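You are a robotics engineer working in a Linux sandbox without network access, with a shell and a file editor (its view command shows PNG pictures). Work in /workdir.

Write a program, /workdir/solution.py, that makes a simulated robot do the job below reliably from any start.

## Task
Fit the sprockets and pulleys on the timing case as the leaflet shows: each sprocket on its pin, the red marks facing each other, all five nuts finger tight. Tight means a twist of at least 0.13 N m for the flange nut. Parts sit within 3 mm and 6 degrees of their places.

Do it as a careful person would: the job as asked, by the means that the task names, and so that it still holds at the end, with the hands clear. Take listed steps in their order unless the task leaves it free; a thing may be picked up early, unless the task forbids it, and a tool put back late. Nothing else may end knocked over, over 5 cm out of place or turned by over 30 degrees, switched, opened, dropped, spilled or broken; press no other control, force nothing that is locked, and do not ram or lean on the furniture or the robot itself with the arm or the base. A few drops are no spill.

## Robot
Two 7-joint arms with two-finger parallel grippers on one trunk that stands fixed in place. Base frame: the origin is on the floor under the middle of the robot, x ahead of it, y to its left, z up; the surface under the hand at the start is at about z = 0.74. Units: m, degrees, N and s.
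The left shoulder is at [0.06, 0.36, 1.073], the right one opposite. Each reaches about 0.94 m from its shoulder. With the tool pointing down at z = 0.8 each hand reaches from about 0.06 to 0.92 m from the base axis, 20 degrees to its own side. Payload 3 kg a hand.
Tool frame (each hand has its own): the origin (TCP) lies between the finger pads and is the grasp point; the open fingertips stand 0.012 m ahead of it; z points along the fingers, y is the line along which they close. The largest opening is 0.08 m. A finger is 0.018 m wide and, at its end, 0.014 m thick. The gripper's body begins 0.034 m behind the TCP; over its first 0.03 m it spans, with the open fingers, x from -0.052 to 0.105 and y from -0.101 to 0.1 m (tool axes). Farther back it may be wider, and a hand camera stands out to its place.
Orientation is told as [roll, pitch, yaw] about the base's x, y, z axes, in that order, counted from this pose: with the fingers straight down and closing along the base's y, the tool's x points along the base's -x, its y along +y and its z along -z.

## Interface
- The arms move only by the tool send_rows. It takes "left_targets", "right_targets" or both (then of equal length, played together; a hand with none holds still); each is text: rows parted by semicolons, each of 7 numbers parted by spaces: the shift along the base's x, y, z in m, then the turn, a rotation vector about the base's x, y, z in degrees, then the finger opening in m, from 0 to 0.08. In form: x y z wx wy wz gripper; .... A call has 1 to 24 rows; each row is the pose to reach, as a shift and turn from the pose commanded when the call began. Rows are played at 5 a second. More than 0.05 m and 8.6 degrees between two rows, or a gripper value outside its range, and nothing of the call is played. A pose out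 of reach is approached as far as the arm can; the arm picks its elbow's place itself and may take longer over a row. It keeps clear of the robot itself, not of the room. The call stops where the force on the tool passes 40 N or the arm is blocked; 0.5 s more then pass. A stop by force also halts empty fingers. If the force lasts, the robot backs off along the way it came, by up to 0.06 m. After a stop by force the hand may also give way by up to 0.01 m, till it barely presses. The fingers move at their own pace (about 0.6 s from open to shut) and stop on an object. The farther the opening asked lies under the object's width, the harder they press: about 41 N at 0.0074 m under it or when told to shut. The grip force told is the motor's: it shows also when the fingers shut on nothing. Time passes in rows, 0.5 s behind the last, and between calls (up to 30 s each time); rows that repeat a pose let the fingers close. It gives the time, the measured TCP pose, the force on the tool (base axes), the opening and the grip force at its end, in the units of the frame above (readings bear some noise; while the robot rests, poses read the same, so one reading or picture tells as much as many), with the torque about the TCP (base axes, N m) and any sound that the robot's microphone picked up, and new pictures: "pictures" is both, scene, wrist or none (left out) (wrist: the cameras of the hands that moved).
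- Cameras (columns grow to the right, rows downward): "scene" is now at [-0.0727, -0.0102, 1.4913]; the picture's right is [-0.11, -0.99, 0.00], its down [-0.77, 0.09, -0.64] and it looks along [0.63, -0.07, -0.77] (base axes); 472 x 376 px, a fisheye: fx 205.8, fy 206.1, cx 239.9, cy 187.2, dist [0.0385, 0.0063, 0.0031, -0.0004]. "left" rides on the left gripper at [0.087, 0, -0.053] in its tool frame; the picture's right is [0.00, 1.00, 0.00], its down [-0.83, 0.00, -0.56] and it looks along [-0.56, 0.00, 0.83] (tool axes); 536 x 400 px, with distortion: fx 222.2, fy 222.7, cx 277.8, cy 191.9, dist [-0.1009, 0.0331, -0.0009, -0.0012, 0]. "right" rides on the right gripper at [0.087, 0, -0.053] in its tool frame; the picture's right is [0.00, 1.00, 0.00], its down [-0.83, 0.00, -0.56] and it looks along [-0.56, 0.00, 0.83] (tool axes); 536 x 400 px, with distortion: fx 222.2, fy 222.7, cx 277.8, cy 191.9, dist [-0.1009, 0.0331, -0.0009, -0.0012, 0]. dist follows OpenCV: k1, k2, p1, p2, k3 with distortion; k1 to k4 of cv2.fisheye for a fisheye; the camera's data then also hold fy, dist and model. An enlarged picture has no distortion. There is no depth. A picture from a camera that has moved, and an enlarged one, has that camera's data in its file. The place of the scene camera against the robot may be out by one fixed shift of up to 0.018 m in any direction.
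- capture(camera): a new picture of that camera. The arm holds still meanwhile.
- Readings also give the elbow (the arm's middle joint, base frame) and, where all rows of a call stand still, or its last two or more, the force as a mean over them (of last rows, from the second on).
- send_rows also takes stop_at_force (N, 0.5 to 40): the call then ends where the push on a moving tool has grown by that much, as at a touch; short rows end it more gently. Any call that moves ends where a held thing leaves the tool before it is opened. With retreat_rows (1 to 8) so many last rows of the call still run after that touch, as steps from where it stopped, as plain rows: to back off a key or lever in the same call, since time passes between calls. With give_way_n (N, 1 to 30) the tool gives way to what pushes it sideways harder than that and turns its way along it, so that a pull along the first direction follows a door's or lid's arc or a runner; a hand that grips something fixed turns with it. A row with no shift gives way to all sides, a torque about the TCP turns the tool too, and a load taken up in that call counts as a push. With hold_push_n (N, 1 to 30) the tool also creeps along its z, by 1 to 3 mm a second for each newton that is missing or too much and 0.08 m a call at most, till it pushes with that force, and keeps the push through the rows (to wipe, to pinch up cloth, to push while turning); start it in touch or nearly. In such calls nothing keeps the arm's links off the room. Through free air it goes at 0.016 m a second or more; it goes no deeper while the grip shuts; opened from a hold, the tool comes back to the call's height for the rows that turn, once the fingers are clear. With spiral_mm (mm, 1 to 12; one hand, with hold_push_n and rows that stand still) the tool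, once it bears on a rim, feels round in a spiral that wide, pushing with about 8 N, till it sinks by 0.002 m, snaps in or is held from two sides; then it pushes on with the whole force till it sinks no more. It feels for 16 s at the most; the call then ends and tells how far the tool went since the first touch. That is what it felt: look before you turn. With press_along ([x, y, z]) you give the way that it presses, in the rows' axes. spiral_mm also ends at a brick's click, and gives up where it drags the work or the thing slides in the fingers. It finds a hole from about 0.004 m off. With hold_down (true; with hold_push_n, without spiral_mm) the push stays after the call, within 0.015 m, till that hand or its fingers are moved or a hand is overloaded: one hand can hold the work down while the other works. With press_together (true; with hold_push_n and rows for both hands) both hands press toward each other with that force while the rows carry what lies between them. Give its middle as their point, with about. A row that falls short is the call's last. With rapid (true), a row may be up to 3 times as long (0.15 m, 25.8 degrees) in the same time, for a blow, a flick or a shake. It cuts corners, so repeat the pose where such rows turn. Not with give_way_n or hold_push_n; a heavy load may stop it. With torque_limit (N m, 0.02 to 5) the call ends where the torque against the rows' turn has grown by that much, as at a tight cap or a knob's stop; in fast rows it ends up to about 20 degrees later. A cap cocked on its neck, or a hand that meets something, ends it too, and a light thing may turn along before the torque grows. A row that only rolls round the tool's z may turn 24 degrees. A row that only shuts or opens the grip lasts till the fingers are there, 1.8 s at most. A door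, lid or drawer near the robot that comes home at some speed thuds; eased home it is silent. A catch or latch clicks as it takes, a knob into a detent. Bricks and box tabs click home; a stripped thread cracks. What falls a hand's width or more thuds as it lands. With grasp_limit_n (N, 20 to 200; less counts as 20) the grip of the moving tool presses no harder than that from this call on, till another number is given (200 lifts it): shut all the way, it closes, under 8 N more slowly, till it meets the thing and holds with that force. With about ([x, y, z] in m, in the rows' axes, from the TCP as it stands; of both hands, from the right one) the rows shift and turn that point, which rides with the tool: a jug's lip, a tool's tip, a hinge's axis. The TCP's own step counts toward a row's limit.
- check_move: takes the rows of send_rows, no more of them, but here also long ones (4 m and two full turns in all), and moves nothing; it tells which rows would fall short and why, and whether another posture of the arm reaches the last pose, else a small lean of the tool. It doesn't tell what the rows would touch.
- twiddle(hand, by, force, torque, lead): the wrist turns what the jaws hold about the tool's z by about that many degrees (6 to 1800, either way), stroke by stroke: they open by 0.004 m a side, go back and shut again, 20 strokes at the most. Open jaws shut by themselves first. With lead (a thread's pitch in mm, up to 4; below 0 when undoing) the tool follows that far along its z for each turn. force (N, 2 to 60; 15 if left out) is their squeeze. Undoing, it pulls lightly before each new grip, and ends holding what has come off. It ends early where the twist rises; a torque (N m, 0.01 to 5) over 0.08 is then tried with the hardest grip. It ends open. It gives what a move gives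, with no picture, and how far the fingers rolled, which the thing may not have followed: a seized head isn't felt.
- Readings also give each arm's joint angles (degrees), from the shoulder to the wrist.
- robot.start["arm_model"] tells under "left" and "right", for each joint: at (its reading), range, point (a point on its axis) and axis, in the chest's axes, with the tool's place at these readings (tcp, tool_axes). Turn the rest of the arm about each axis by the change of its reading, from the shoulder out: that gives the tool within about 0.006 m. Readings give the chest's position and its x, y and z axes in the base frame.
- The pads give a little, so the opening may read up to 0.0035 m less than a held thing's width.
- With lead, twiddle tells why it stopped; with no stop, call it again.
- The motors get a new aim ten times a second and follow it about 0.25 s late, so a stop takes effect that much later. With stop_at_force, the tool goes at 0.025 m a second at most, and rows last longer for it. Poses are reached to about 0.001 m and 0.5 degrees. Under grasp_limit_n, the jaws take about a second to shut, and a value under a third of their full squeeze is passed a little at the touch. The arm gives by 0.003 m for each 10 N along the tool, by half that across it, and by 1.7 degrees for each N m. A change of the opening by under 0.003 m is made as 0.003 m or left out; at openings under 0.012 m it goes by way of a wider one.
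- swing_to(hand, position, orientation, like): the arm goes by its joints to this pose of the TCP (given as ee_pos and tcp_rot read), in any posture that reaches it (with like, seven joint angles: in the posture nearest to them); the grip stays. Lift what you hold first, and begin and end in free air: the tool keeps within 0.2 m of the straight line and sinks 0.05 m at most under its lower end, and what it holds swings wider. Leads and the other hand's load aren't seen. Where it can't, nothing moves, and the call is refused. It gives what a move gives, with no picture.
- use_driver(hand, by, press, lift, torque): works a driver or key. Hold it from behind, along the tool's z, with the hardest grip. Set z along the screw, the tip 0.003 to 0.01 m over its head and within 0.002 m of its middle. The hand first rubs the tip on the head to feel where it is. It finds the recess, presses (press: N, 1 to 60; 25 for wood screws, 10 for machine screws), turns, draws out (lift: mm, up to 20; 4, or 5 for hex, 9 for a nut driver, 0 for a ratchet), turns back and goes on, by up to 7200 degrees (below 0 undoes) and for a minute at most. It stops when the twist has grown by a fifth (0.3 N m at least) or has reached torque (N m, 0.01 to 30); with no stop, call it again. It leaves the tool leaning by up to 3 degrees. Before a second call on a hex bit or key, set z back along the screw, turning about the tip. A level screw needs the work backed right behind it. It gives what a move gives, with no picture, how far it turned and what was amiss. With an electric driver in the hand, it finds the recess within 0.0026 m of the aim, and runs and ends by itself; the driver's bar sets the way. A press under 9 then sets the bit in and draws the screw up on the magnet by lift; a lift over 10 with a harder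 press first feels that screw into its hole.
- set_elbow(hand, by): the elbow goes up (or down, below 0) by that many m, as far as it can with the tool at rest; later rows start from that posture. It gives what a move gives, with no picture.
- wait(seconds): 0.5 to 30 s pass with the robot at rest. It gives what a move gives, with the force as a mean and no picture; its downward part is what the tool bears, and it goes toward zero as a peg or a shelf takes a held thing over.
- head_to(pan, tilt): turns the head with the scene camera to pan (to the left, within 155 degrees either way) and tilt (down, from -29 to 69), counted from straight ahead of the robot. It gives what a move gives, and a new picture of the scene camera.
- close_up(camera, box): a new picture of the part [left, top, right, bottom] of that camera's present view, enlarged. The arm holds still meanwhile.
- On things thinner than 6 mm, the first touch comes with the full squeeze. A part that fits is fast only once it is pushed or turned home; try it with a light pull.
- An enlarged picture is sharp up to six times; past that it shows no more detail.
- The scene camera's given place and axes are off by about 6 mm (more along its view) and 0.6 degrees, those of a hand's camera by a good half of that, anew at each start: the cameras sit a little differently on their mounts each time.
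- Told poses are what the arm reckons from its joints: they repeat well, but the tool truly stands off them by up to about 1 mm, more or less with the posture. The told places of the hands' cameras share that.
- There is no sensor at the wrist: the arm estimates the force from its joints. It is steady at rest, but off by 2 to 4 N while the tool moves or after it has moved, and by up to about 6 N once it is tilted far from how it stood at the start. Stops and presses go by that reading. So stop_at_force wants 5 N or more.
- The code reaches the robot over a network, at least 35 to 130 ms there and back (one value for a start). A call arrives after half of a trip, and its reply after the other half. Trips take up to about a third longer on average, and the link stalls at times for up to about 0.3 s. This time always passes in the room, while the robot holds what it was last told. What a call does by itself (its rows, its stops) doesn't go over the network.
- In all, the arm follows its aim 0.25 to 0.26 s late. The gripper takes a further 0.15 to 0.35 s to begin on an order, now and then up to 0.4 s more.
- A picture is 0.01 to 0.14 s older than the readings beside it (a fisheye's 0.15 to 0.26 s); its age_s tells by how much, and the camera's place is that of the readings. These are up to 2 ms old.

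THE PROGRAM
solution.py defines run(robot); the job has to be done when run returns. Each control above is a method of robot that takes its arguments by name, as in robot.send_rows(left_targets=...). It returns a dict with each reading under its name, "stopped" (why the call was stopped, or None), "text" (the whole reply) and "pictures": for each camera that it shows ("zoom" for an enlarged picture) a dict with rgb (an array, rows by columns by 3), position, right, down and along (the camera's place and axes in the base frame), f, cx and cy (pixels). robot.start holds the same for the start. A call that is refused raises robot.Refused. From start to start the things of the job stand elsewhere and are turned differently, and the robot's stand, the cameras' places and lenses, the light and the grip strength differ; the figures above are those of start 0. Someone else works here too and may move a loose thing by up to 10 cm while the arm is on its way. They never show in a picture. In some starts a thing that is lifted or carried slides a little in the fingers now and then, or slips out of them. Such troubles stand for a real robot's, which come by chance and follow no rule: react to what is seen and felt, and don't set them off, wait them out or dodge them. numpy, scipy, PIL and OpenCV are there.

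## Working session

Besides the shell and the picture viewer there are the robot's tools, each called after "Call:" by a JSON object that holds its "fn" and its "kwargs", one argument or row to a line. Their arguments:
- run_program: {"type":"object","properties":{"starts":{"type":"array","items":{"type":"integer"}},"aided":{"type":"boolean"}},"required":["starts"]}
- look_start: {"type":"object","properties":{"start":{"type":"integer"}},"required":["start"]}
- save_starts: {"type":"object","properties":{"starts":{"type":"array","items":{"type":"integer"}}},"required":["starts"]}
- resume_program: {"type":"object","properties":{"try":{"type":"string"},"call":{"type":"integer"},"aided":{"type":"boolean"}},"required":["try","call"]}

Start 0 reads:
clock: 0.0
left_ee_pos: [0.4798, 0.0741, 1.0511]
left_tcp_rot: [0.0, 0.0, 0.0]
left_force: [0.0, 0.0, 0.0]
left_torque: [0.0, 0.0, 0.0]
left_opening: 0.0799
left_grasp_force: 0.0
left_joint angles: [6.4, -6.2, 27.3, 128.1, 3.4, 57.4, 31.7]
left_elbow: [0.0941, 0.3181, 1.395]
right_ee_pos: [0.4666, -0.3998, 1.0176]
right_tcp_rot: [0.0, 0.1, 0.0]
right_force: [0.0, 0.0, 0.0]
right_torque: [0.0, 0.0, 0.0]
right_opening: 0.0799
right_grasp_force: 0.0
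right_joint angles: [-6.2, -20.2, 0.6, 148.5, 0.2, 51.8, -5.8]
right_elbow: [0.029, -0.3561, 1.398]
chest position: [-0.0002, 0.0, 1.0731]
chest axes: [[1.0, 0.0, 0.0], [0.0, 1.0, 0.0], [0.0, 0.0, 1.0]]
head pan, tilt: [-6.4, 50.4]
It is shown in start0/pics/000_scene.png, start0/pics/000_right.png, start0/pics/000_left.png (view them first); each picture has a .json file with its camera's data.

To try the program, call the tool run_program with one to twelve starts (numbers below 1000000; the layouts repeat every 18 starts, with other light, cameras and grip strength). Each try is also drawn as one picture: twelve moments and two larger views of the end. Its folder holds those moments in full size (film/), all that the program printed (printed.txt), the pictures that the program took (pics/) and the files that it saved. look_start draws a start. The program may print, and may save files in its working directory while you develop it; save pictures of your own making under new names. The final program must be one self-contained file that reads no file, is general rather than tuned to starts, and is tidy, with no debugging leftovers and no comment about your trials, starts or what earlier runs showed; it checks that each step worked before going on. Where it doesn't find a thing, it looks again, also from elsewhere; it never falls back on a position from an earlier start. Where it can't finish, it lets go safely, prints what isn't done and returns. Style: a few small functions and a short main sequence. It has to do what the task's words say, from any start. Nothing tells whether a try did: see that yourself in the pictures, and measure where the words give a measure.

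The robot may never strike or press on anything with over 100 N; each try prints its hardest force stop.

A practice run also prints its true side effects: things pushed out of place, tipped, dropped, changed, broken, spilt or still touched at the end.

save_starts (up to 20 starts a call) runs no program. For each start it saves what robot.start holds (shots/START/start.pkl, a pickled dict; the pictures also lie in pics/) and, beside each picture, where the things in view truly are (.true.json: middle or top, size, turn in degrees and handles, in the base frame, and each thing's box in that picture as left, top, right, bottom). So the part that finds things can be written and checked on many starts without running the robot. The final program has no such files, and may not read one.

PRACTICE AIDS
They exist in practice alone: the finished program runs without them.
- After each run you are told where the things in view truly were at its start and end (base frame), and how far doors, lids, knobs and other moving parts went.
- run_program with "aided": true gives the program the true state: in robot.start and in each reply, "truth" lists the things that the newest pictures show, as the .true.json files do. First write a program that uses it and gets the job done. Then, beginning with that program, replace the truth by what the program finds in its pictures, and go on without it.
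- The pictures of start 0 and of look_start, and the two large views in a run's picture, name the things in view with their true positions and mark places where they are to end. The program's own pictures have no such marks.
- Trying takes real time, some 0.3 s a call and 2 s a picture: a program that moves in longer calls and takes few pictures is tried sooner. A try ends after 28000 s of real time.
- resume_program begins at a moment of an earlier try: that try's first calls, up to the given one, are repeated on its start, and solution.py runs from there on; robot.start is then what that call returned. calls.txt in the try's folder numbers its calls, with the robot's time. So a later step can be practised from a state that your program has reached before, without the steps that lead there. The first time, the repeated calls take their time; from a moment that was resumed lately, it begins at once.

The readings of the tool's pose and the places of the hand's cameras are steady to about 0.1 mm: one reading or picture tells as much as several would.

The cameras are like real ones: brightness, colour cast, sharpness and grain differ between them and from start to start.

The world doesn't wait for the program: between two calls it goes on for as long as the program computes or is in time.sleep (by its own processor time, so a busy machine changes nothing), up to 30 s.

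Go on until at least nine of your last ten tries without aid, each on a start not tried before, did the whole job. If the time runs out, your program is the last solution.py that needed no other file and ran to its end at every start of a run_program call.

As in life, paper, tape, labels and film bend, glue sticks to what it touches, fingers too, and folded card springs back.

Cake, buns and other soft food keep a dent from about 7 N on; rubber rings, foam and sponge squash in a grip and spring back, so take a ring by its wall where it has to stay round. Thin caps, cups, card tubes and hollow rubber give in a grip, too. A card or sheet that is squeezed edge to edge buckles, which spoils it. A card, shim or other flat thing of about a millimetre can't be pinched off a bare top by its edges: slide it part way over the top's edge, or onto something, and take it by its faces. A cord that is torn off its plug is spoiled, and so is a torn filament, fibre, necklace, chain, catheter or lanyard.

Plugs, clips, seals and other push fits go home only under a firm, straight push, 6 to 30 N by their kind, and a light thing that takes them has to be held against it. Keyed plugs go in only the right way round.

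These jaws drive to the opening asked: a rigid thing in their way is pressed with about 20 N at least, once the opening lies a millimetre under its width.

```bash
cd /workdir; ls -laR . | head -50; cat start0/pics/*.json; nproc; python3 -V
```

```text
.:
total 16
drwxr-xr-x  4 agent agent 4096 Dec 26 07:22 .
drwxr-xr-x 22 root  root  4096 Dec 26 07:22 ..
drwxr-xr-x  2 agent agent 4096 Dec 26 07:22 pics
drwxr-xr-x  3 agent agent 4096 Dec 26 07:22 start0

./pics:
total 8
drwxr-xr-x 2 agent agent 4096 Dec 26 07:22 .
drwxr-xr-x 4 agent agent 4096 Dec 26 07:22 ..

./start0:
total 12
drwxr-xr-x 3 agent agent 4096 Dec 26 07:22 .
drwxr-xr-x 4 agent agent 4096 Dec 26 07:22 ..
drwxr-xr-x 2 agent agent 4096 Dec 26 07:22 pics

./start0/pics:
total 876
drwxr-xr-x 2 agent agent   4096 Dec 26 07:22 .
drwxr-xr-x 3 agent agent   4096 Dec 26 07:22 ..
-rw-r--r-- 1 agent agent    273 Jan  1  1970 000_left.json
-rw-r--r-- 1 agent agent 334534 Jan  1  1970 000_left.png
-rw-r--r-- 1 agent agent    276 Jan  1  1970 000_right.json
-rw-r--r-- 1 agent agent 278666 Jan  1  1970 000_right.png
-rw-r--r-- 1 agent agent    277 Jan  1  1970 000_scene.json
-rw-r--r-- 1 agent agent 256712 Jan  1  1970 000_scene.png
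{"position": [0.393, 0.0751, 1.1057], "right": [-0.0004, 1.0, -0.001], "down": [0.8264, 0.0009, 0.563], "along": [0.563, -0.0005, -0.8264], "f": 222.2, "cx": 277.8, "cy": 191.9, "fy": 222.7, "dist": [-0.1009, 0.0331, -0.0009, -0.0012, 0], "model": "radial", "age_s": 0.041}{"position": [0.3803, -0.4005, 1.071], "right": [-0.0008, 1.0, -0.0009], "down": [0.8277, 0.0012, 0.5612], "along": [0.5612, -0.0002, -0.8277], "f": 222.2, "cx": 277.8, "cy": 191.9, "fy": 222.7, "dist": [-0.1009, 0.0331, -0.0009, -0.0012, 0], "model": "radial", "age_s": 0.05}{"position": [-0.0727, -0.0102, 1.4913], "right": [-0.1118, -0.9937, 0.0], "down": [-0.7655, 0.0862, -0.6376], "along": [0.6336, -0.0713, -0.7704], "f": 205.8, "cx": 239.9, "cy": 187.2, "fy": 206.1, "dist": [0.0385, 0.0063, 0.0031, -0.0004], "model": "fisheye", "age_s": 0.234}2
Python 3.13.15
```

View /workdir/start0/pics/000_scene.png

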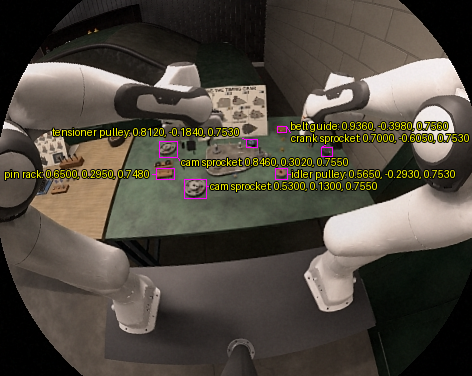

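View /workdir/start0/pics/000_left.png

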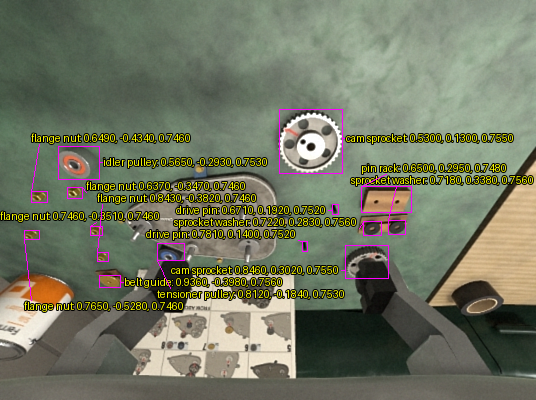

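View /workdir/start0/pics/000_right.png

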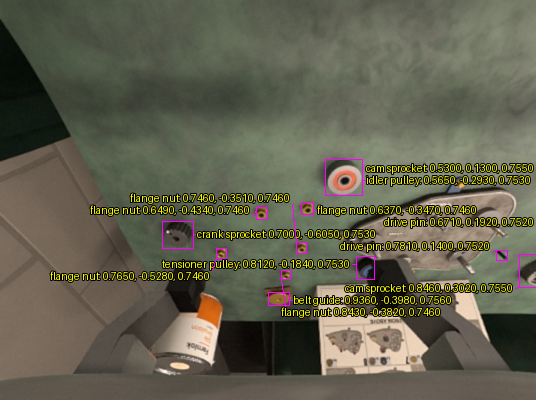

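Call:
{"fn": "save_starts", "kwargs": {
  "starts": [0,1,2,3,4,5,6,7,8,9,10,11,12,13,14,15,16,17]
}}

```text
shots/0: start.pkl, pics/000_scene.true.json, pics/000_right.true.json, pics/000_left.true.json
shots/1: start.pkl, pics/000_scene.true.json, pics/000_right.true.json, pics/000_left.true.json
shots/2: start.pkl, pics/000_scene.true.json, pics/000_right.true.json, pics/000_left.true.json
shots/3: start.pkl, pics/000_scene.true.json, pics/000_right.true.json, pics/000_left.true.json
shots/4: start.pkl, pics/000_scene.true.json, pics/000_right.true.json, pics/000_left.true.json
shots/5: start.pkl, pics/000_scene.true.json, pics/000_right.true.json, pics/000_left.true.json
shots/6: start.pkl, pics/000_scene.true.json, pics/000_right.true.json, pics/000_left.true.json
shots/7: start.pkl, pics/000_scene.true.json, pics/000_right.true.json, pics/000_left.true.json
shots/8: start.pkl, pics/000_scene.true.json, pics/000_right.true.json, pics/000_left.true.json
shots/9: start.pkl, pics/000_scene.true.json, pics/000_right.true.json, pics/000_left.true.json
shots/10: start.pkl, pics/000_scene.true.json, pics/000_right.true.json, pics/000_left.true.json
shots/11: start.pkl, pics/000_scene.true.json, pics/000_right.true.json, pics/000_left.true.json
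shots/12: start.pkl, pics/000_scene.true.json, pics/000_right.true.json, pics/000_left.true.json
shots/13: start.pkl, pics/000_scene.true.json, pics/000_right.true.json, pics/000_left.true.json
shots/14: start.pkl, pics/000_scene.true.json, pics/000_right.true.json, pics/000_left.true.json
shots/15: start.pkl, pics/000_scene.true.json, pics/000_right.true.json, pics/000_left.true.json
shots/16: start.pkl, pics/000_scene.true.json, pics/000_right.true.json, pics/000_left.true.json
shots/17: start.pkl, pics/000_scene.true.json, pics/000_right.true.json, pics/000_left.true.json
```

Call:
{"fn": "look_start", "kwargs": {
  "start": 1
}}

```text
clock: 0.0
left_ee_pos: [0.6215, 0.2005, 1.0142]
left_tcp_rot: [0.0, -0.1, 0.0]
left_force: [0.0, 0.0, 0.0]
left_torque: [0.0, 0.0, 0.0]
left_opening: 0.0801
left_grasp_force: 0.0
left_joint angles: [10.9, 9.4, 5.1, 115.3, -1.0, 55.3, 16.6]
left_elbow: [0.189, 0.3279, 1.3709]
right_ee_pos: [0.6022, -0.245, 1.0529]
right_tcp_rot: [0.0, 0.1, 0.0]
right_force: [0.0, 0.0, 0.0]
right_torque: [0.0, 0.0, 0.0]
right_opening: 0.0801
right_grasp_force: 0.0
right_joint angles: [7.1, 2.2, 5.0, 118.6, -0.2, 59.3, 12.1]
right_elbow: [0.1531, -0.3411, 1.3859]
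chest position: [0.0, 0.0001, 1.073]
chest axes: [[1.0, 0.0, 0.0], [0.0, 1.0, 0.0], [0.0, 0.0, 1.0]]
head pan, tilt: [4.1, 53.9]
pictures: runs/002_start1/pics/000_scene.png, runs/002_start1/pics/000_right.png, runs/002_start1/pics/000_left.png
```

```bash
cd /workdir; ls shots/0 shots/0/pics; cat shots/0/pics/000_left.true.json; echo; cat shots/0/pics/000_scene.true.json; python3 -c "
import pickle
d=pickle.load(open('shots/0/start.pkl','rb'))
for k,v in d.items():
    if k=='pictures':
        for c,p in v.items(): print(c,{a:(b if a!='rgb' else b.shape) for a,b in p.items()})
    else: print(k,v)
"
```

```text
shots/0:
pics
start.pkl

shots/0/pics:
000_left.json
000_left.png
000_left.true.json
000_right.json
000_right.png
000_right.true.json
000_scene.json
000_scene.png
000_scene.true.json
{"time_s": 0.0, "things": [{"name": "drive pin", "centre": [0.781, 0.14, 0.752], "size": [0.008, 0.008, 0.024], "yaw": 49.0, "tilt": 0, "foot_top_z": [0.74, 0.764], "box": [302, 241, 307, 251]}, {"name": "cam sprocket", "centre": [0.53, 0.13, 0.755], "size": [0.104, 0.104, 0.03], "yaw": -122.0, "tilt": 0, "foot_top_z": [0.74, 0.77], "box": [279, 109, 342, 173]}, {"name": "sprocket washer", "centre": [0.718, 0.338, 0.756], "size": [0.036, 0.036, 0.005], "yaw": -86.0, "tilt": 0, "foot_top_z": [0.754, 0.759], "box": [388, 220, 405, 234]}, {"name": "drive pin", "centre": [0.671, 0.192, 0.752], "size": [0.008, 0.008, 0.024], "yaw": -4.0, "tilt": 0, "foot_top_z": [0.74, 0.764], "box": [332, 204, 338, 214]}, {"name": "cam sprocket", "centre": [0.846, 0.302, 0.755], "size": [0.104, 0.104, 0.03], "yaw": 172.0, "tilt": 0, "foot_top_z": [0.74, 0.77], "box": [345, 245, 388, 278]}, {"name": "sprocket washer", "centre": [0.722, 0.283, 0.756], "size": [0.036, 0.036, 0.005], "yaw": -86.0, "tilt":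 0, "foot_top_z": [0.754, 0.759], "box": [363, 221, 381, 235]}, {"name": "crank sprocket", "centre": [0.7, -0.605, 0.753], "size": [0.052, 0.052, 0.026], "yaw": -149.0, "tilt": 0, "foot_top_z": [0.74, 0.766]}, {"name": "belt guide", "centre": [0.936, -0.398, 0.756], "size": [0.056, 0.056, 0.004], "yaw": -80.0, "tilt": 0, "foot_top_z": [0.754, 0.758], "box": [99, 275, 120, 287]}, {"name": "idler pulley", "centre": [0.565, -0.293, 0.753], "size": [0.056, 0.056, 0.026], "yaw": 177.0, "tilt": 0, "foot_top_z": [0.74, 0.766], "box": [58, 146, 99, 179]}, {"name": "tensioner pulley", "centre": [0.812, -0.184, 0.753], "size": [0.056, 0.056, 0.026], "yaw": -157.0, "tilt": 0, "foot_top_z": [0.74, 0.766], "box": [157, 243, 184, 260]}, {"name": "flange nut", "centre": [0.746, -0.351, 0.746], "size": [0.022, 0.022, 0.013], "yaw": 149.0, "tilt": 0, "foot_top_z": [0.74, 0.753], "box": [90, 226, 102, 235]}, {"name": "flange nut", "centre": [0.649, -0.434, 0.746], "size": [0.022, 0.022, 0.013], "yaw": -80.0, "tilt": 0, "foot_top_z": [0.74, 0.753], "box": [31, 191, 47, 202]}, {"name": "flange nut", "centre": [0.765, -0.528, 0.746], "size": [0.022, 0.022, 0.013], "yaw": -156.0, "tilt": 0, "foot_top_z": [0.74, 0.753], "box": [24, 230, 39, 239]}, {"name": "flange nut", "centre": [0.843, -0.382, 0.746], "size": [0.022, 0.022, 0.013], "yaw": 30.0, "tilt": 0, "foot_top_z": [0.74, 0.753], "box": [97, 252, 108, 261]}, {"name": "flange nut", "centre": [0.637, -0.347, 0.746], "size": [0.022, 0.022, 0.013], "yaw": -135.0, "tilt": 0, "foot_top_z": [0.74, 0.753], "box": [67, 187, 82, 198]}, {"name": "pin rack", "centre": [0.65, 0.295, 0.748], "size": [0.088, 0.052, 0.016], "yaw": -90.0, "tilt": 0, "foot_top_z": [0.74, 0.756], "box": [361, 186, 411, 212]}]}
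{"time_s": 0.0, "things": [{"name": "drive pin", "centre": [0.781, 0.14, 0.752], "size": [0.008, 0.008, 0.024], "yaw": 49.0, "tilt": 0, "foot_top_z": [0.74, 0.764]}, {"name": "cam sprocket", "centre": [0.53, 0.13, 0.755], "size": [0.104, 0.104, 0.03], "yaw": -122.0, "tilt": 0, "foot_top_z": [0.74, 0.77], "box": [184, 179, 206, 198]}, {"name": "sprocket washer", "centre": [0.718, 0.338, 0.756], "size": [0.036, 0.036, 0.005], "yaw": -86.0, "tilt": 0, "foot_top_z": [0.754, 0.759]}, {"name": "drive pin", "centre": [0.671, 0.192, 0.752], "size": [0.008, 0.008, 0.024], "yaw": -4.0, "tilt": 0, "foot_top_z": [0.74, 0.764]}, {"name": "cam sprocket", "centre": [0.846, 0.302, 0.755], "size": [0.104, 0.104, 0.03], "yaw": 172.0, "tilt": 0, "foot_top_z": [0.74, 0.77], "box": [159, 141, 177, 157]}, {"name": "sprocket washer", "centre": [0.722, 0.283, 0.756], "size": [0.036, 0.036, 0.005], "yaw": -86.0, "tilt": 0, "foot_top_z": [0.754, 0.759]}, {"name": "crank sprocket", "centre": [0.7, -0.605, 0.753], "size": [0.052, 0.052, 0.026], "yaw": -149.0, "tilt": 0, "foot_top_z": [0.74, 0.766], "box": [321, 147, 332, 156]}, {"name": "belt guide", "centre": [0.936, -0.398, 0.756], "size": [0.056, 0.056, 0.004], "yaw": -80.0, "tilt": 0, "foot_top_z": [0.754, 0.758], "box": [277, 126, 286, 132]}, {"name": "idler pulley", "centre": [0.565, -0.293, 0.753], "size": [0.056, 0.056, 0.026], "yaw": 177.0, "tilt": 0, "foot_top_z": [0.74, 0.766], "box": [275, 168, 287, 179]}, {"name": "tensioner pulley", "centre": [0.812, -0.184, 0.753], "size": [0.056, 0.056, 0.026], "yaw": -157.0, "tilt": 0, "foot_top_z": [0.74, 0.766], "box": [246, 139, 257, 147]}, {"name": "flange nut", "centre": [0.746, -0.351, 0.746], "size": [0.022, 0.022, 0.013], "yaw": 149.0, "tilt": 0, "foot_top_z": [0.74, 0.753]}, {"name": "flange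 nut", "centre": [0.649, -0.434, 0.746], "size": [0.022, 0.022, 0.013], "yaw": -80.0, "tilt": 0, "foot_top_z": [0.74, 0.753]}, {"name": "flange nut", "centre": [0.765, -0.528, 0.746], "size": [0.022, 0.022, 0.013], "yaw": -156.0, "tilt": 0, "foot_top_z": [0.74, 0.753]}, {"name": "flange nut", "centre": [0.843, -0.382, 0.746], "size": [0.022, 0.022, 0.013], "yaw": 30.0, "tilt": 0, "foot_top_z": [0.74, 0.753]}, {"name": "flange nut", "centre": [0.637, -0.347, 0.746], "size": [0.022, 0.022, 0.013], "yaw": -135.0, "tilt": 0, "foot_top_z": [0.74, 0.753]}, {"name": "pin rack", "centre": [0.65, 0.295, 0.748], "size": [0.088, 0.052, 0.016], "yaw": -90.0, "tilt": 0, "foot_top_z": [0.74, 0.756], "box": [156, 168, 174, 179]}]}stopped None
text clock: 0.0
left_ee_pos: [0.4798, 0.0741, 1.0511]
left_tcp_rot: [0.0, 0.0, 0.0]
left_force: [0.0, 0.0, 0.0]
left_torque: [0.0, 0.0, 0.0]
left_opening: 0.0799
left_grasp_force: 0.0
left_joint angles: [6.4, -6.2, 27.3, 128.1, 3.4, 57.4, 31.7]
left_elbow: [0.0941, 0.3181, 1.395]
right_ee_pos: [0.4666, -0.3998, 1.0176]
right_tcp_rot: [0.0, 0.1, 0.0]
right_force: [0.0, 0.0, 0.0]
right_torque: [0.0, 0.0, 0.0]
right_opening: 0.0799
right_grasp_force: 0.0
right_joint angles: [-6.2, -20.2, 0.6, 148.5, 0.2, 51.8, -5.8]
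right_elbow: [0.029, -0.3561, 1.398]
chest position: [-0.0002, 0.0, 1.0731]
chest axes: [[1.0, 0.0, 0.0], [0.0, 1.0, 0.0], [0.0, 0.0, 1.0]]
head pan, tilt: [-6.4, 50.4]
clock 0.0
left_ee_pos [0.4798, 0.0741, 1.0511]
left_tcp_rot [0.0, 0.0, 0.0]
left_force [0.0, 0.0, 0.0]
left_torque [0.0, 0.0, 0.0]
left_opening 0.0799
left_grasp_force 0.0
left_joint angles [6.4, -6.2, 27.3, 128.1, 3.4, 57.4, 31.7]
left_elbow [0.0941, 0.3181, 1.395]
right_ee_pos [0.4666, -0.3998, 1.0176]
right_tcp_rot [0.0, 0.1, 0.0]
right_force [0.0, 0.0, 0.0]
right_torque [0.0, 0.0, 0.0]
right_opening 0.0799
right_grasp_force 0.0
right_joint angles [-6.2, -20.2, 0.6, 148.5, 0.2, 51.8, -5.8]
right_elbow [0.029, -0.3561, 1.398]
chest position [-0.0002, 0.0, 1.0731]
chest axes [[1.0, 0.0, 0.0], [0.0, 1.0, 0.0], [0.0, 0.0, 1.0]]
head pan, tilt [-6.4, 50.4]
scene {'position': array([-0.0727, -0.0102,  1.4913]), 'right': array([-0.1118, -0.9937,  0.    ]), 'down': array([-0.7655,  0.0862, -0.6376]), 'along': array([ 0.6336, -0.0713, -0.7704]), 'f': 205.8, 'cx': 239.9, 'cy': 187.2, 'fy': 206.1, 'dist': array([ 0.0385,  0.0063,  0.0031, -0.0004]), 'model': 'fisheye', 'age_s': 0.234, 'rgb': (376, 472, 3)}
right {'position': array([ 0.3803, -0.4005,  1.071 ]), 'right': array([-8.e-04,  1.e+00, -9.e-04]), 'down': array([0.8277, 0.0012, 0.5612]), 'along': array([ 5.612e-01, -2.000e-04, -8.277e-01]), 'f': 222.2, 'cx': 277.8, 'cy': 191.9, 'fy': 222.7, 'dist': array([-0.1009,  0.0331, -0.0009, -0.0012,  0.    ]), 'model': 'radial', 'age_s': 0.05, 'rgb': (400, 536, 3)}
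left {'position': array([0.393 , 0.0751, 1.1057]), 'right': array([-4.e-04,  1.e+00, -1.e-03]), 'down': array([0.8264, 0.0009, 0.563 ]), 'along': array([ 5.630e-01, -5.000e-04, -8.264e-01]), 'f': 222.2, 'cx': 277.8, 'cy': 191.9, 'fy': 222.7, 'dist': array([-0.1009,  0.0331, -0.0009, -0.0012,  0.    ]), 'model': 'radial', 'age_s': 0.041, 'rgb': (400, 536, 3)}
arm_model {'left': {'at': [6.4, -6.25, 27.28, 128.12, 3.39, 57.43, 31.72], 'range': [[-164.0, 164.0], [-99.0, 99.0], [-164.0, 164.0], [6.0, 174.0], [-164.0, 164.0], [-33.0, 179.0], [-209.0, 119.0]], 'point': [[0.06, 0.36, 0.0], [0.06, 0.36, 0.0], [0.0258, 0.3638, 0.3141], [0.0941, 0.3181, 0.3221], [0.4046, 0.1205, 0.1851], [0.4046, 0.1205, 0.1851], [0.4795, 0.0742, 0.0782]], 'axis': [[0.0, 0.0, -1.0], [0.1115, 0.9938, 0.0], [0.1081, -0.0121, -0.9941], [0.5518, 0.8325, 0.0499], [-0.7173, 0.4433, 0.5376], [0.5257, 0.8507, 0.0], [-0.0007, 0.0005, 1.0]], 'slides': [False, False, False, False, False, False, False], 'tcp': [0.4796, 0.0741, -0.0218], 'tool_axes': [[-1.0, -0.0001, -0.0007], [-0.0001, 1.0, -0.0005], [0.0007, -0.0005, -1.0]]}, 'right': {'at': [-6.16, -20.21, 0.58, 148.53, 0.22, 51.76, -5.79], 'range': [[-164.0, 164.0], [-99.0, 99.0], [-164.0, 164.0], [6.0, 174.0], [-164.0, 164.0], [-33.0, 179.0], [-209.0, 119.0]], 'point': [[0.06, -0.36, 0.0], [0.06, -0.36, 0.0], [-0.0486, -0.3483, 0.2965], [0.0285, -0.3558, 0.325], [0.3792, -0.3909, 0.1517], [0.3792, -0.3909, 0.1517], [0.4666, -0.3997, 0.0446]], 'axis': [[0.0, 0.0, 1.0], [0.1073, 0.9942, 0.0], [-0.3435, 0.0371, 0.9384], [0.0979, 0.9952, -0.0035], [0.7806, -0.079, -0.62], [0.1002, 0.995, -0.0005], [-0.0014, -0.0003, -1.0]], 'slides': [False, False, False, False, False, False, False], 'tcp': [0.4665, -0.3998, -0.0554], 'tool_axes': [[-1.0, -0.0006, 0.0014], [-0.0006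, 1.0, -0.0003], [-0.0014, -0.0003, -1.0]]}}
```

View /workdir/runs/002_start1/pics/000_left.png

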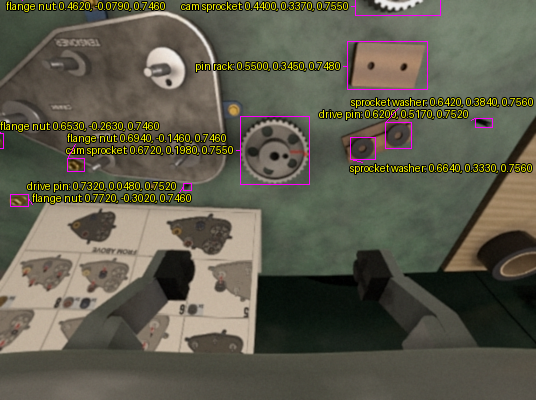

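```bash
cd /workdir; cat > solution.py <<'E'
import numpy as np
from PIL import Image
def run(robot):
    def sv(r,n,c='zoom'):
        Image.fromarray(np.asarray(r['pictures'][c]['rgb'],np.uint8)).save(n+'.png')
        print(n,{k:v for k,v in r['pictures'][c].items() if k!='rgb'}, r['pictures'][c]['rgb'].shape)
    print(robot.start.get('truth'))
    print([a for a in dir(robot) if not a.startswith('_')])
    r=robot.send_rows(left_targets=';'.join('0 %.3f 0 0 0 0 0.08'%(0.04*i) for i in range(1,8)))
    print(r['text'])
    r=robot.head_to(pan=0,tilt=35)
    sv(r,'a','scene')
    r=robot.close_up(camera='scene',box=[180,110,300,220]); sv(r,'b')
    print(r['text'])
    print(r.keys())
E
python3 - <<'E'
import json,glob
for s in range(18):
    t=json.load(open(f'shots/{s}/pics/000_left.true.json'))['things']
    print(s,' | '.join('%s %.2f %.2f %.3f t%d'%(x['name'][:8],*x['centre'],x['tilt']) for x in sorted(t,key=lambda x:x['name'])))
E
```

```text
0 belt gui 0.94 -0.40 0.756 t0 | cam spro 0.53 0.13 0.755 t0 | cam spro 0.85 0.30 0.755 t0 | crank sp 0.70 -0.60 0.753 t0 | drive pi 0.78 0.14 0.752 t0 | drive pi 0.67 0.19 0.752 t0 | flange n 0.75 -0.35 0.746 t0 | flange n 0.65 -0.43 0.746 t0 | flange n 0.77 -0.53 0.746 t0 | flange n 0.84 -0.38 0.746 t0 | flange n 0.64 -0.35 0.746 t0 | idler pu 0.56 -0.29 0.753 t0 | pin rack 0.65 0.29 0.748 t0 | sprocket 0.72 0.34 0.756 t0 | sprocket 0.72 0.28 0.756 t0 | tensione 0.81 -0.18 0.753 t0
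1 belt gui 0.68 -0.45 0.756 t0 | cam spro 0.44 0.34 0.755 t0 | cam spro 0.67 0.20 0.755 t0 | crank sp 0.45 -0.45 0.753 t0 | drive pi 0.62 0.52 0.752 t0 | drive pi 0.73 0.05 0.752 t0 | flange n 0.72 -0.56 0.746 t0 | flange n 0.69 -0.15 0.746 t0 | flange n 0.77 -0.30 0.746 t0 | flange n 0.65 -0.26 0.746 t0 | flange n 0.46 -0.08 0.746 t0 | idler pu 0.58 -0.35 0.753 t0 | pin rack 0.55 0.34 0.748 t0 | sprocket 0.64 0.38 0.756 t0 | sprocket 0.66 0.33 0.756 t0 | tensione 0.39 -0.04 0.753 t0
2 belt gui 0.77 -0.37 0.756 t0 | cam spro 0.45 0.20 0.755 t0 | cam spro 0.68 0.28 0.755 t0 | crank sp 0.74 -0.50 0.753 t0 | drive pi 0.76 0.41 0.752 t0 | drive pi 0.71 0.37 0.752 t0 | flange n 0.45 0.08 0.746 t0 | flange n 0.44 -0.42 0.746 t0 | flange n 0.39 -0.04 0.746 t0 | flange n 0.84 -0.21 0.746 t0 | flange n 0.54 -0.47 0.746 t0 | idler pu 0.67 -0.15 0.753 t0 | pin rack 0.55 0.40 0.748 t0 | sprocket 0.63 0.44 0.756 t0 | sprocket 0.63 0.39 0.756 t0 | tensione 0.60 -0.28 0.753 t0
3 belt gui 0.78 -0.23 0.756 t0 | cam spro 0.47 0.38 0.755 t0 | cam spro 0.64 0.35 0.755 t0 | crank sp 0.59 -0.23 0.753 t0 | drive pi 0.36 0.15 0.752 t0 | drive pi 0.81 0.42 0.752 t0 | flange n 0.59 -0.11 0.746 t0 | flange n 0.45 -0.10 0.746 t0 | flange n 0.51 -0.29 0.746 t0 | flange n 0.49 0.02 0.746 t0 | flange n 0.71 -0.17 0.746 t0 | idler pu 0.70 -0.00 0.753 t0 | pin rack 0.55 0.49 0.748 t0 | sprocket 0.64 0.52 0.756 t0 | sprocket 0.64 0.47 0.756 t0 | tensione 0.42 0.07 0.753 t0
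4 belt gui 0.77 -0.34 0.756 t0 | cam spro 0.52 0.15 0.755 t0 | cam spro 0.84 0.34 0.755 t0 | crank sp 0.60 -0.28 0.753 t0 | drive pi 0.73 0.35 0.752 t0 | drive pi 0.79 0.15 0.752 t0 | flange n 0.77 -0.52 0.746 t0 | flange n 0.71 -0.43 0.746 t0 | flange n 0.89 -0.34 0.746 t0 | flange n 0.60 -0.37 0.746 t0 | flange n 0.55 -0.36 0.746 t0 | idler pu 0.72 -0.22 0.753 t0 | pin rack 0.60 0.34 0.748 t0 | sprocket 0.68 0.42 0.756 t0 | sprocket 0.68 0.36 0.756 t0 | tensione 0.46 -0.09 0.753 t0
5 belt gui 0.71 -0.42 0.756 t0 | cam spro 0.53 0.22 0.755 t0 | cam spro 0.81 0.39 0.755 t0 | crank sp 0.54 -0.20 0.753 t0 | drive pi 0.45 0.07 0.752 t0 | drive pi 0.66 0.17 0.752 t0 | flange n 0.45 -0.12 0.746 t0 | flange n 0.41 -0.37 0.746 t0 | flange n 0.62 -0.51 0.746 t0 | flange n 0.81 -0.34 0.746 t0 | flange n 0.81 -0.24 0.746 t0 | guide re 0.71 -0.42 0.747 t0 | idler pu 0.67 -0.28 0.753 t0 | sprocket 0.67 0.38 0.756 t0 | sprocket 0.66 0.33 0.756 t0 | tensione 0.68 -0.20 0.753 t0
6 belt gui 0.85 -0.34 0.756 t0 | cam spro 0.51 0.15 0.755 t0 | cam spro 0.71 0.24 0.755 t0 | crank sp 0.58 -0.33 0.753 t0 | drive pi 0.69 0.13 0.744 t90 | flange n 0.54 -0.09 0.746 t0 | flange n 0.61 -0.45 0.746 t0 | flange n 0.78 -0.16 0.746 t0 | flange n 0.71 -0.28 0.746 t0 | flange n 0.80 -0.07 0.746 t0 | idler pu 0.68 -0.55 0.753 t0 | pin rack 0.60 0.34 0.748 t0 | sprocket 0.69 0.39 0.756 t0 | sprocket 0.68 0.33 0.756 t0 | tensione 0.58 -0.22 0.753 t0 | washer r 0.69 0.36 0.747 t0
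7 belt gui 0.71 -0.27 0.756 t0 | cam spro 0.38 0.10 0.755 t0 | cam spro 0.75 0.31 0.755 t0 | crank sp 0.39 -0.37 0.753 t0 | drive pi 0.64 0.42 0.752 t0 | drive pi 0.55 0.18 0.752 t0 | flange n 0.46 -0.07 0.746 t0 | flange n 0.55 -0.18 0.746 t0 | flange n 0.63 -0.28 0.746 t0 | flange n 0.62 -0.47 0.746 t0 | flange n 0.43 -0.31 0.746 t0 | guide re 0.71 -0.27 0.747 t0 | idler pu 0.81 -0.29 0.753 t0 | sprocket 0.65 0.33 0.756 t0 | sprocket 0.65 0.27 0.756 t0 | tensione 0.63 -0.38 0.753 t0
8 belt gui 0.68 -0.29 0.756 t0 | cam spro 0.45 0.12 0.755 t0 | cam spro 0.60 0.21 0.755 t0 | crank sp 0.64 -0.41 0.753 t0 | drive pi 0.61 0.49 0.752 t0 | drive pi 0.75 0.13 0.752 t0 | flange n 0.39 -0.38 0.746 t0 | flange n 0.82 -0.43 0.746 t0 | flange n 0.77 -0.40 0.746 t0 | flange n 0.41 -0.05 0.746 t0 | flange n 0.55 -0.51 0.746 t0 | guide re 0.68 -0.29 0.747 t0 | idler pu 0.71 -0.18 0.753 t0 | sprocket 0.77 0.31 0.756 t0 | sprocket 0.74 0.26 0.756 t0 | tensione 0.56 -0.42 0.753 t0
9 belt gui 0.73 -0.25 0.756 t0 | cam spro 0.45 0.24 0.755 t0 | cam spro 0.62 0.33 0.755 t0 | crank sp 0.50 -0.01 0.753 t0 | drive pi 0.63 0.49 0.752 t0 | drive pi 0.67 0.45 0.752 t0 | flange n 0.91 -0.26 0.746 t0 | flange n 0.47 -0.19 0.746 t0 | flange n 0.64 -0.17 0.746 t0 | flange n 0.45 -0.14 0.746 t0 | flange n 0.47 -0.08 0.746 t0 | idler pu 0.54 -0.37 0.753 t0 | pin rack 0.55 0.45 0.748 t0 | sprocket 0.76 0.42 0.756 t0 | sprocket 0.78 0.37 0.756 t0 | tensione 0.70 -0.07 0.753 t0
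10 belt gui 0.74 -0.28 0.756 t0 | cam spro 0.47 0.22 0.755 t0 | cam spro 0.66 0.32 0.755 t0 | crank sp 0.53 -0.22 0.753 t0 | drive pi 0.81 0.43 0.752 t0 | drive pi 0.56 0.35 0.752 t0 | flange n 0.79 0.02 0.746 t0 | flange n 0.53 -0.03 0.746 t0 | flange n 0.61 -0.20 0.746 t0 | flange n 0.74 -0.14 0.746 t0 | guide re 0.74 -0.28 0.747 t0 | idler pu 0.46 -0.02 0.753 t0 | pin rack 0.60 0.45 0.748 t0 | sprocket 0.72 0.49 0.756 t0 | sprocket 0.75 0.43 0.756 t0 | tensione 0.64 -0.46 0.753 t0
11 belt gui 0.71 -0.25 0.756 t0 | cam spro 0.36 0.28 0.755 t0 | cam spro 0.58 0.31 0.755 t0 | crank sp 0.53 -0.06 0.753 t0 | drive pi 0.66 0.36 0.752 t0 | drive pi 0.75 0.25 0.752 t0 | flange n 0.41 -0.03 0.746 t0 | flange n 0.55 -0.28 0.746 t0 | flange n 0.75 -0.35 0.746 t0 | flange n 0.65 -0.14 0.746 t0 | flange n 0.91 -0.19 0.746 t0 | guide re 0.71 -0.25 0.747 t0 | idler pu 0.62 -0.23 0.753 t0 | sprocket 0.67 0.51 0.756 t0 | sprocket 0.69 0.46 0.756 t0 | tensione 0.38 -0.13 0.753 t0
12 belt gui 0.78 -0.49 0.756 t0 | cam spro 0.48 0.13 0.755 t0 | cam spro 0.66 0.13 0.755 t0 | crank sp 0.58 -0.33 0.753 t0 | drive pi 0.55 0.34 0.752 t0 | drive pi 0.90 0.26 0.752 t0 | flange n 0.72 -0.36 0.746 t0 | flange n 0.70 -0.31 0.746 t0 | flange n 0.77 -0.38 0.746 t0 | flange n 0.70 -0.59 0.746 t0 | flange n 0.59 -0.43 0.746 t0 | idler pu 0.50 -0.22 0.753 t0 | pin rack 0.60 0.24 0.748 t0 | sprocket 0.77 0.19 0.756 t0 | sprocket 0.77 0.14 0.756 t0 | tensione 0.92 -0.42 0.753 t0
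13 belt gui 0.78 -0.28 0.756 t0 | cam spro 0.43 0.24 0.755 t0 | cam spro 0.81 0.42 0.755 t0 | crank sp 0.62 -0.12 0.753 t0 | drive pi 0.53 0.11 0.752 t0 | drive pi 0.56 0.27 0.752 t0 | flange n 0.87 -0.18 0.746 t0 | flange n 0.49 -0.03 0.746 t0 | flange n 0.67 -0.18 0.746 t0 | flange n 0.65 -0.28 0.746 t0 | flange n 0.79 -0.17 0.746 t0 | idler pu 0.70 -0.41 0.753 t0 | sprocket 0.68 0.40 0.756 t0 | sprocket 0.68 0.35 0.756 t0 | tensione 0.44 -0.24 0.753 t0 | washer r 0.68 0.37 0.747 t0
14 belt gui 0.83 -0.29 0.756 t0 | cam spro 0.43 0.19 0.755 t0 | cam spro 0.72 0.28 0.755 t0 | crank sp 0.54 -0.41 0.753 t0 | drive pi 0.58 0.29 0.752 t0 | drive pi 0.55 0.36 0.752 t0 | flange n 0.63 -0.28 0.746 t0 | flange n 0.75 -0.22 0.746 t0 | flange n 0.52 -0.32 0.746 t0 | flange n 0.59 -0.09 0.746 t0 | flange n 0.73 -0.28 0.746 t0 | idler pu 0.69 -0.44 0.753 t0 | pin rack 0.60 0.45 0.748 t0 | sprocket 0.79 0.49 0.756 t0 | sprocket 0.78 0.43 0.756 t0 | tensione 0.74 -0.14 0.753 t0
15 belt gui 0.88 -0.38 0.756 t0 | cam spro 0.50 0.22 0.755 t0 | cam spro 0.80 0.26 0.755 t0 | crank sp 0.77 -0.28 0.753 t0 | drive pi 0.62 0.44 0.752 t0 | drive pi 0.81 0.09 0.752 t0 | flange n 0.61 -0.19 0.746 t0 | flange n 0.71 -0.43 0.746 t0 | flange n 0.66 -0.39 0.746 t0 | flange n 0.50 -0.15 0.746 t0 | flange n 0.61 -0.36 0.746 t0 | idler pu 0.56 -0.26 0.753 t0 | pin rack 0.60 0.34 0.748 t0 | sprocket 0.67 0.39 0.756 t0 | sprocket 0.68 0.33 0.756 t0 | tensione 0.66 -0.51 0.753 t0
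16 belt gui 0.75 -0.18 0.756 t0 | cam spro 0.48 0.30 0.755 t0 | cam spro 0.79 0.38 0.755 t0 | crank sp 0.50 -0.21 0.753 t0 | drive pi 0.69 0.28 0.752 t0 | drive pi 0.45 0.44 0.752 t0 | flange n 0.55 -0.10 0.746 t0 | flange n 0.81 -0.42 0.746 t0 | flange n 0.75 -0.32 0.746 t0 | flange n 0.65 -0.20 0.746 t0 | flange n 0.68 -0.40 0.746 t0 | idler pu 0.77 -0.06 0.753 t0 | pin rack 0.60 0.45 0.748 t0 | sprocket 0.69 0.52 0.756 t0 | sprocket 0.68 0.46 0.756 t0 | tensione 0.47 -0.04 0.753 t0
17 belt gui 0.73 -0.39 0.756 t0 | cam spro 0.47 0.22 0.755 t0 | cam spro 0.70 0.23 0.755 t0 | crank sp 0.63 -0.22 0.753 t0 | drive pi 0.61 0.43 0.752 t0 | drive pi 0.74 0.53 0.752 t0 | flange n 0.69 -0.16 0.746 t0 | flange n 0.49 -0.09 0.746 t0 | flange n 0.72 -0.49 0.746 t0 | flange n 0.73 0.00 0.746 t0 | flange n 0.61 -0.31 0.746 t0 | guide re 0.73 -0.39 0.747 t0 | idler pu 0.54 -0.35 0.753 t0 | sprocket 0.74 0.41 0.756 t0 | sprocket 0.74 0.36 0.756 t0 | tensione 0.91 -0.29 0.753 t0
```

Call:
{"fn": "run_program", "kwargs": {
  "starts": [0],
  "aided": true
}}

```text
start 0: the program ran to its end; ended at 3 s after 3 calls; force stops 0; side effects: none; picture: runs/003_start0/film.png
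truly, at the start (base frame, m): drive pin middle [0.781, 0.14, 0.752], turned 49.0 degrees; cam sprocket middle [0.53, 0.13, 0.755], turned -122.0 degrees; sprocket washer middle [0.718, 0.338, 0.756], turned -86.0 degrees; drive pin middle [0.671, 0.192, 0.752], turned -4.0 degrees; cam sprocket middle [0.846, 0.302, 0.755], turned 172.0 degrees; sprocket washer middle [0.722, 0.283, 0.756], turned -86.0 degrees; crank sprocket middle [0.7, -0.605, 0.753], turned -149.0 degrees; belt guide middle [0.936, -0.398, 0.756], turned -80.0 degrees; idler pulley middle [0.565, -0.293, 0.753], turned 177.0 degrees; tensioner pulley middle [0.812, -0.184, 0.753], turned -157.0 degrees; flange nut middle [0.746, -0.351, 0.746], turned 149.0 degrees; flange nut middle [0.649, -0.434, 0.746], turned -80.0 degrees; flange nut middle [0.765, -0.528, 0.746], turned -156.0 degrees; flange nut middle [0.843, -0.382, 0.746], turned 30.0 degrees; flange nut middle [0.637, -0.347, 0.746], turned -135.0 degrees; pin rack middle [0.65, 0.295, 0.748], turned -90.0 degrees
truly, at the end (base frame, m): drive pin middle [0.781, 0.14, 0.752], turned 49.0 degrees; cam sprocket middle [0.53, 0.13, 0.755], turned -122.0 degrees; sprocket washer middle [0.718, 0.338, 0.756], turned -86.0 degrees; drive pin middle [0.671, 0.192, 0.752], turned -4.0 degrees; cam sprocket middle [0.846, 0.302, 0.755], turned 172.0 degrees; sprocket washer middle [0.722, 0.283, 0.756], turned -86.0 degrees; crank sprocket middle [0.7, -0.605, 0.753], turned -149.0 degrees; belt guide middle [0.936, -0.398, 0.756], turned -80.0 degrees; idler pulley middle [0.565, -0.293, 0.753], turned 177.0 degrees; tensioner pulley middle [0.812, -0.184, 0.753], turned -157.0 degrees; flange nut middle [0.746, -0.351, 0.746],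 turned 149.0 degrees; flange nut middle [0.649, -0.434, 0.746], turned -80.0 degrees; flange nut middle [0.765, -0.528, 0.746], turned -156.0 degrees; flange nut middle [0.843, -0.382, 0.746], turned 30.0 degrees; flange nut middle [0.637, -0.347, 0.746], turned -135.0 degrees; pin rack middle [0.65, 0.295, 0.748], turned -90.0 degrees
, 'size': [0.056, 0.056, 0.026], 'yaw': -157.0, 'tilt': 0, 'foot_top_z': [0.74, 0.766]}, {'name': 'flange nut', 'centre': [0.746, -0.351, 0.746], 'size': [0.022, 0.022, 0.013], 'yaw': 149.0, 'tilt': 0, 'foot_top_z': [0.74, 0.753]}, {'name': 'flange nut', 'centre': [0.649, -0.434, 0.746], 'size': [0.022, 0.022, 0.013], 'yaw': -80.0, 'tilt': 0, 'foot_top_z': [0.74, 0.753]}, {'name': 'flange nut', 'centre': [0.765, -0.528, 0.746], 'size': [0.022, 0.022, 0.013], 'yaw': -156.0, 'tilt': 0, 'foot_top_z': [0.74, 0.753]}, {'name': 'flange nut', 'centre': [0.843, -0.382, 0.746], 'size': [0.022, 0.022, 0.013], 'yaw': 30.0, 'tilt': 0, 'foot_top_z': [0.74, 0.753]}, {'name': 'flange nut', 'centre': [0.637, -0.347, 0.746], 'size': [0.022, 0.022, 0.013], 'yaw': -135.0, 'tilt': 0, 'foot_top_z': [0.74, 0.753]}, {'name': 'pin rack', 'centre': [0.65, 0.295, 0.748], 'size': [0.088, 0.052, 0.016], 'yaw': -90.0, 'tilt': 0, 'foot_top_z': [0.74, 0.756]}]
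['Refused', 'start']
clock: 2.0
left_ee_pos: [0.4796, 0.3541, 1.0508]
left_tcp_rot: [-0.2, -0.1, -0.1]
left_force: [0.5, -0.3, -0.5]
left_torque: [-0.04, 0.15, 0.12]
left_opening: 0.0799
left_grasp_force: 0.1
left_joint angles: [-4.9, -20.9, 5.4, 143.8, 2.5, 57.0, -1.4]
left_elbow: [0.0239, 0.3492, 1.3971]
right_ee_pos: [0.4666, -0.4, 1.0175]
right_tcp_rot: [0.0, 0.1, 0.0]
right_force: [-1.5, -0.4, 0.7]
right_torque: [0.01, -0.16, -0.02]
right_opening: 0.0799
right_grasp_force: 0.1
right_joint angles: [-6.2, -20.2, 0.6, 148.5, 0.2, 51.8, -5.8]
right_elbow: [0.028, -0.356, 1.398]
left joints allow a turn about the tool's z of: [260.0, -160.0]
chest position: [-0.0002, -0.0002, 1.0731]
chest axes: [[1.0, 0.0001, 0.0], [-0.0001, 1.0, 0.0002], [0.0, -0.0002, 1.0]]
head pan, tilt: [-6.4, 50.4]
a {'position': array([-5.650e-02, -1.000e-04,  1.518e+00]), 'right': array([-0.0016, -1.    ,  0.    ]), 'down': array([-0.575 ,  0.0009, -0.8181]), 'along': array([ 0.8181, -0.0013, -0.575 ]), 'f': 205.8, 'cx': 239.9, 'cy': 187.2, 'fy': 206.1, 'dist': array([ 0.0385,  0.0063,  0.0031, -0.0004]), 'model': 'fisheye', 'age_s': 0.247} (376, 472, 3)
b {'position': array([-5.650e-02, -1.000e-04,  1.518e+00]), 'right': array([-0.0016, -1.    ,  0.    ]), 'down': array([-0.575 ,  0.0009, -0.8182]), 'along': array([ 0.8182, -0.0013, -0.575 ]), 'f': 755.3, 'cx': 235.6, 'cy': 325.4, 'age_s': 0.24} (472, 472, 3)
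3.67 times; it has an f, cx and cy of its own
dict_keys(['stopped', 'text', '3.67 times; it has an f, cx and cy of its own', 'truth', 'pictures'])
```

View /workdir/runs/003_start0/film.png

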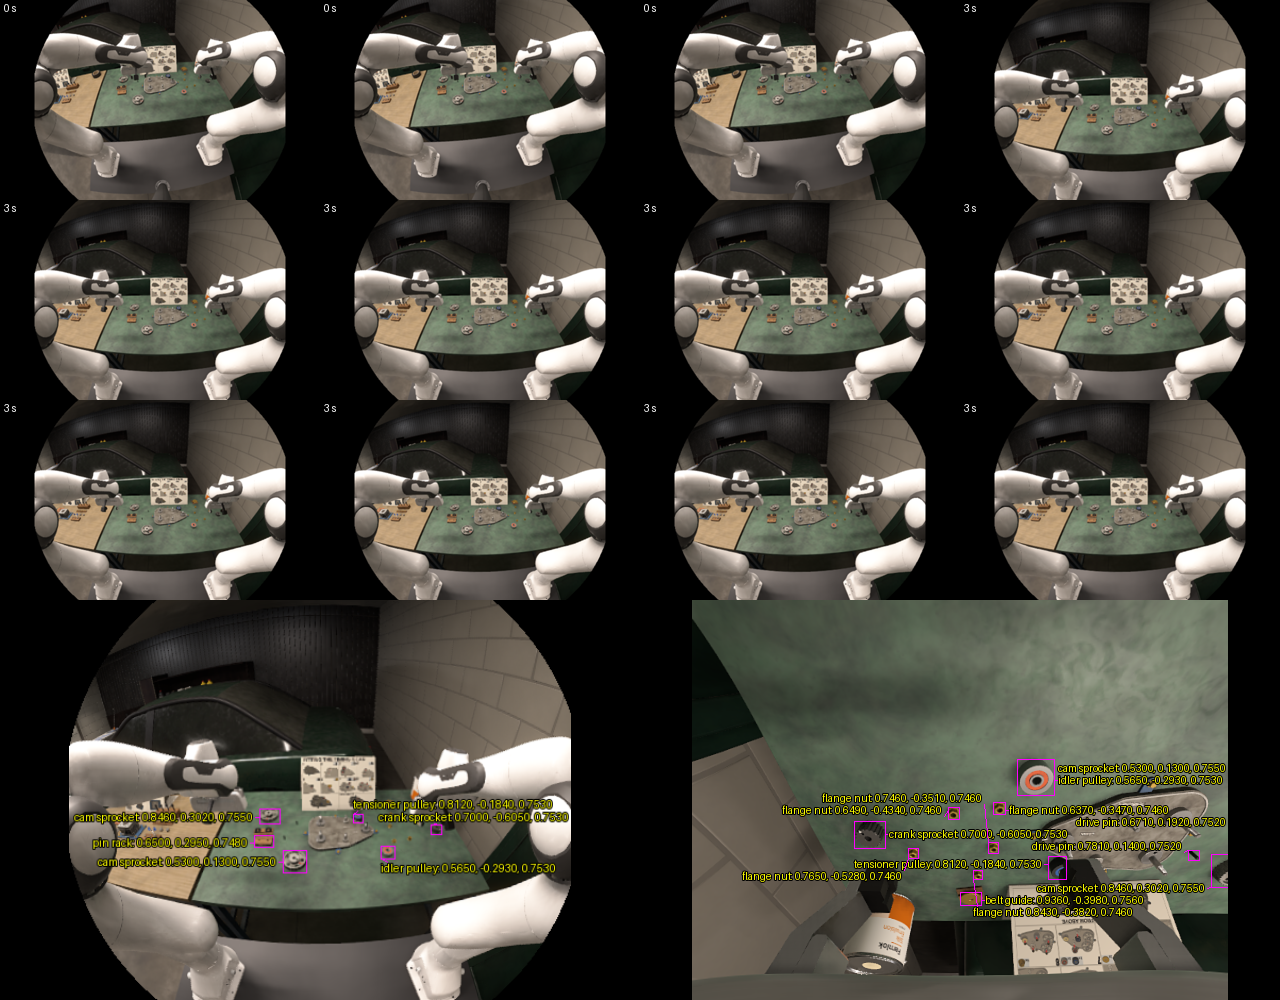

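```bash
cd /workdir; ls -R runs/003_start0 | head -50; ls; cat runs/003_start0/calls.txt
```

```text
runs/003_start0:
a.png
b.png
calls.txt
film
film.png
pics
printed.txt
solution.py

runs/003_start0/film:
00_0s.png
01_0s.png
02_0s.png
03_3s.png
04_3s.png
05_3s.png
06_3s.png
07_3s.png
08_3s.png
09_3s.png
10_3s.png
11_3s.png

runs/003_start0/pics:
000_left.json
000_left.png
000_right.json
000_right.png
000_scene.json
000_scene.png
002_scene.json
002_scene.png
003_zoom.json
003_zoom.png
pics
runs
shots
solution.py
start0
1 2.0 s send_rows
2 3.2 s head_to
3 3.3 s close_up
```

```bash
cd /workdir; mkdir -p dev; cat > dev/base0.py <<'E'
import numpy as np, pickle
from PIL import Image
from scipy.spatial.transform import Rotation as Rot
R0=np.diag([-1.,1,-1])
def rpy(r,p,y): return Rot.from_euler('xyz',[r,p,y],degrees=True).as_matrix()@R0
class Arm:
    def __init__(s,robot,side):
        s.r=robot; s.side=side; s.take(robot.start); s.p=s.mp.copy(); s.R=s.mR.copy(); s.g=float(robot.start[side+'_opening'])
    def take(s,r):
        s.last=r
        s.mp=np.array(r[s.side+'_ee_pos']); s.mR=rpy(*r[s.side+'_tcp_rot'])
    def go(s,p=None,R=None,g=None,step=0.04,ang=8,**kw):
        p=s.p if p is None else np.array(p,float); R=s.R if R is None else R; g=s.g if g is None else g
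        g=min(g,0.08)
        while True:
            d=p-s.p; w=Rot.from_matrix(R@s.R.T).as_rotvec(degrees=True)
            n=max(1,int(np.ceil(max(np.linalg.norm(d)/step,np.linalg.norm(w)/ang))))
            m=min(n,24)
            rows=';'.join(' '.join('%.5f'%v for v in [*(d*i/n),*(w*i/n),g]) for i in range(1,m+1))
            r=s.r.send_rows(**{s.side+'_targets':rows},**kw); s.take(r); s.g=g
            if r['stopped']:
                print('STOP',r['stopped']); s.p=s.mp.copy(); s.R=s.mR.copy(); return r
            s.p=s.p+d*m/n; s.R=Rot.from_rotvec(w*m/n,degrees=True).as_matrix()@s.R
            if m==n: return r
def sv(r,n,c='zoom'):
    Image.fromarray(np.asarray(r['pictures'][c]['rgb'],np.uint8)).save(n+'.png')
    pickle.dump(r['pictures'][c],open(n+'.pkl','wb'))
E
cat dev/base0.py > solution.py; cat >> solution.py <<'E'
def run(robot):
    L=Arm(robot,'left'); Rr=Arm(robot,'right')
    L.go([0.70,-0.08,1.02],rpy(0,-35,0))
    print(L.last['text'])
    r=robot.capture(camera='left'); sv(r,'leaf','left')
    for i,x in enumerate([100,220,340]):
      for j,y in enumerate([60,170]):
        r=robot.close_up(camera='left',box=[x,y,x+140,y+130]); sv(r,'leaf%d%d'%(i,j))
    L.go([0.72,-0.05,0.95],rpy(0,25,0))
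    print(L.last['text'])
    r=robot.capture(camera='left'); sv(r,'case','left')
    r=robot.close_up(camera='left',box=[100,50,450,350]); sv(r,'case1')
E
```

```text
(no output)
```

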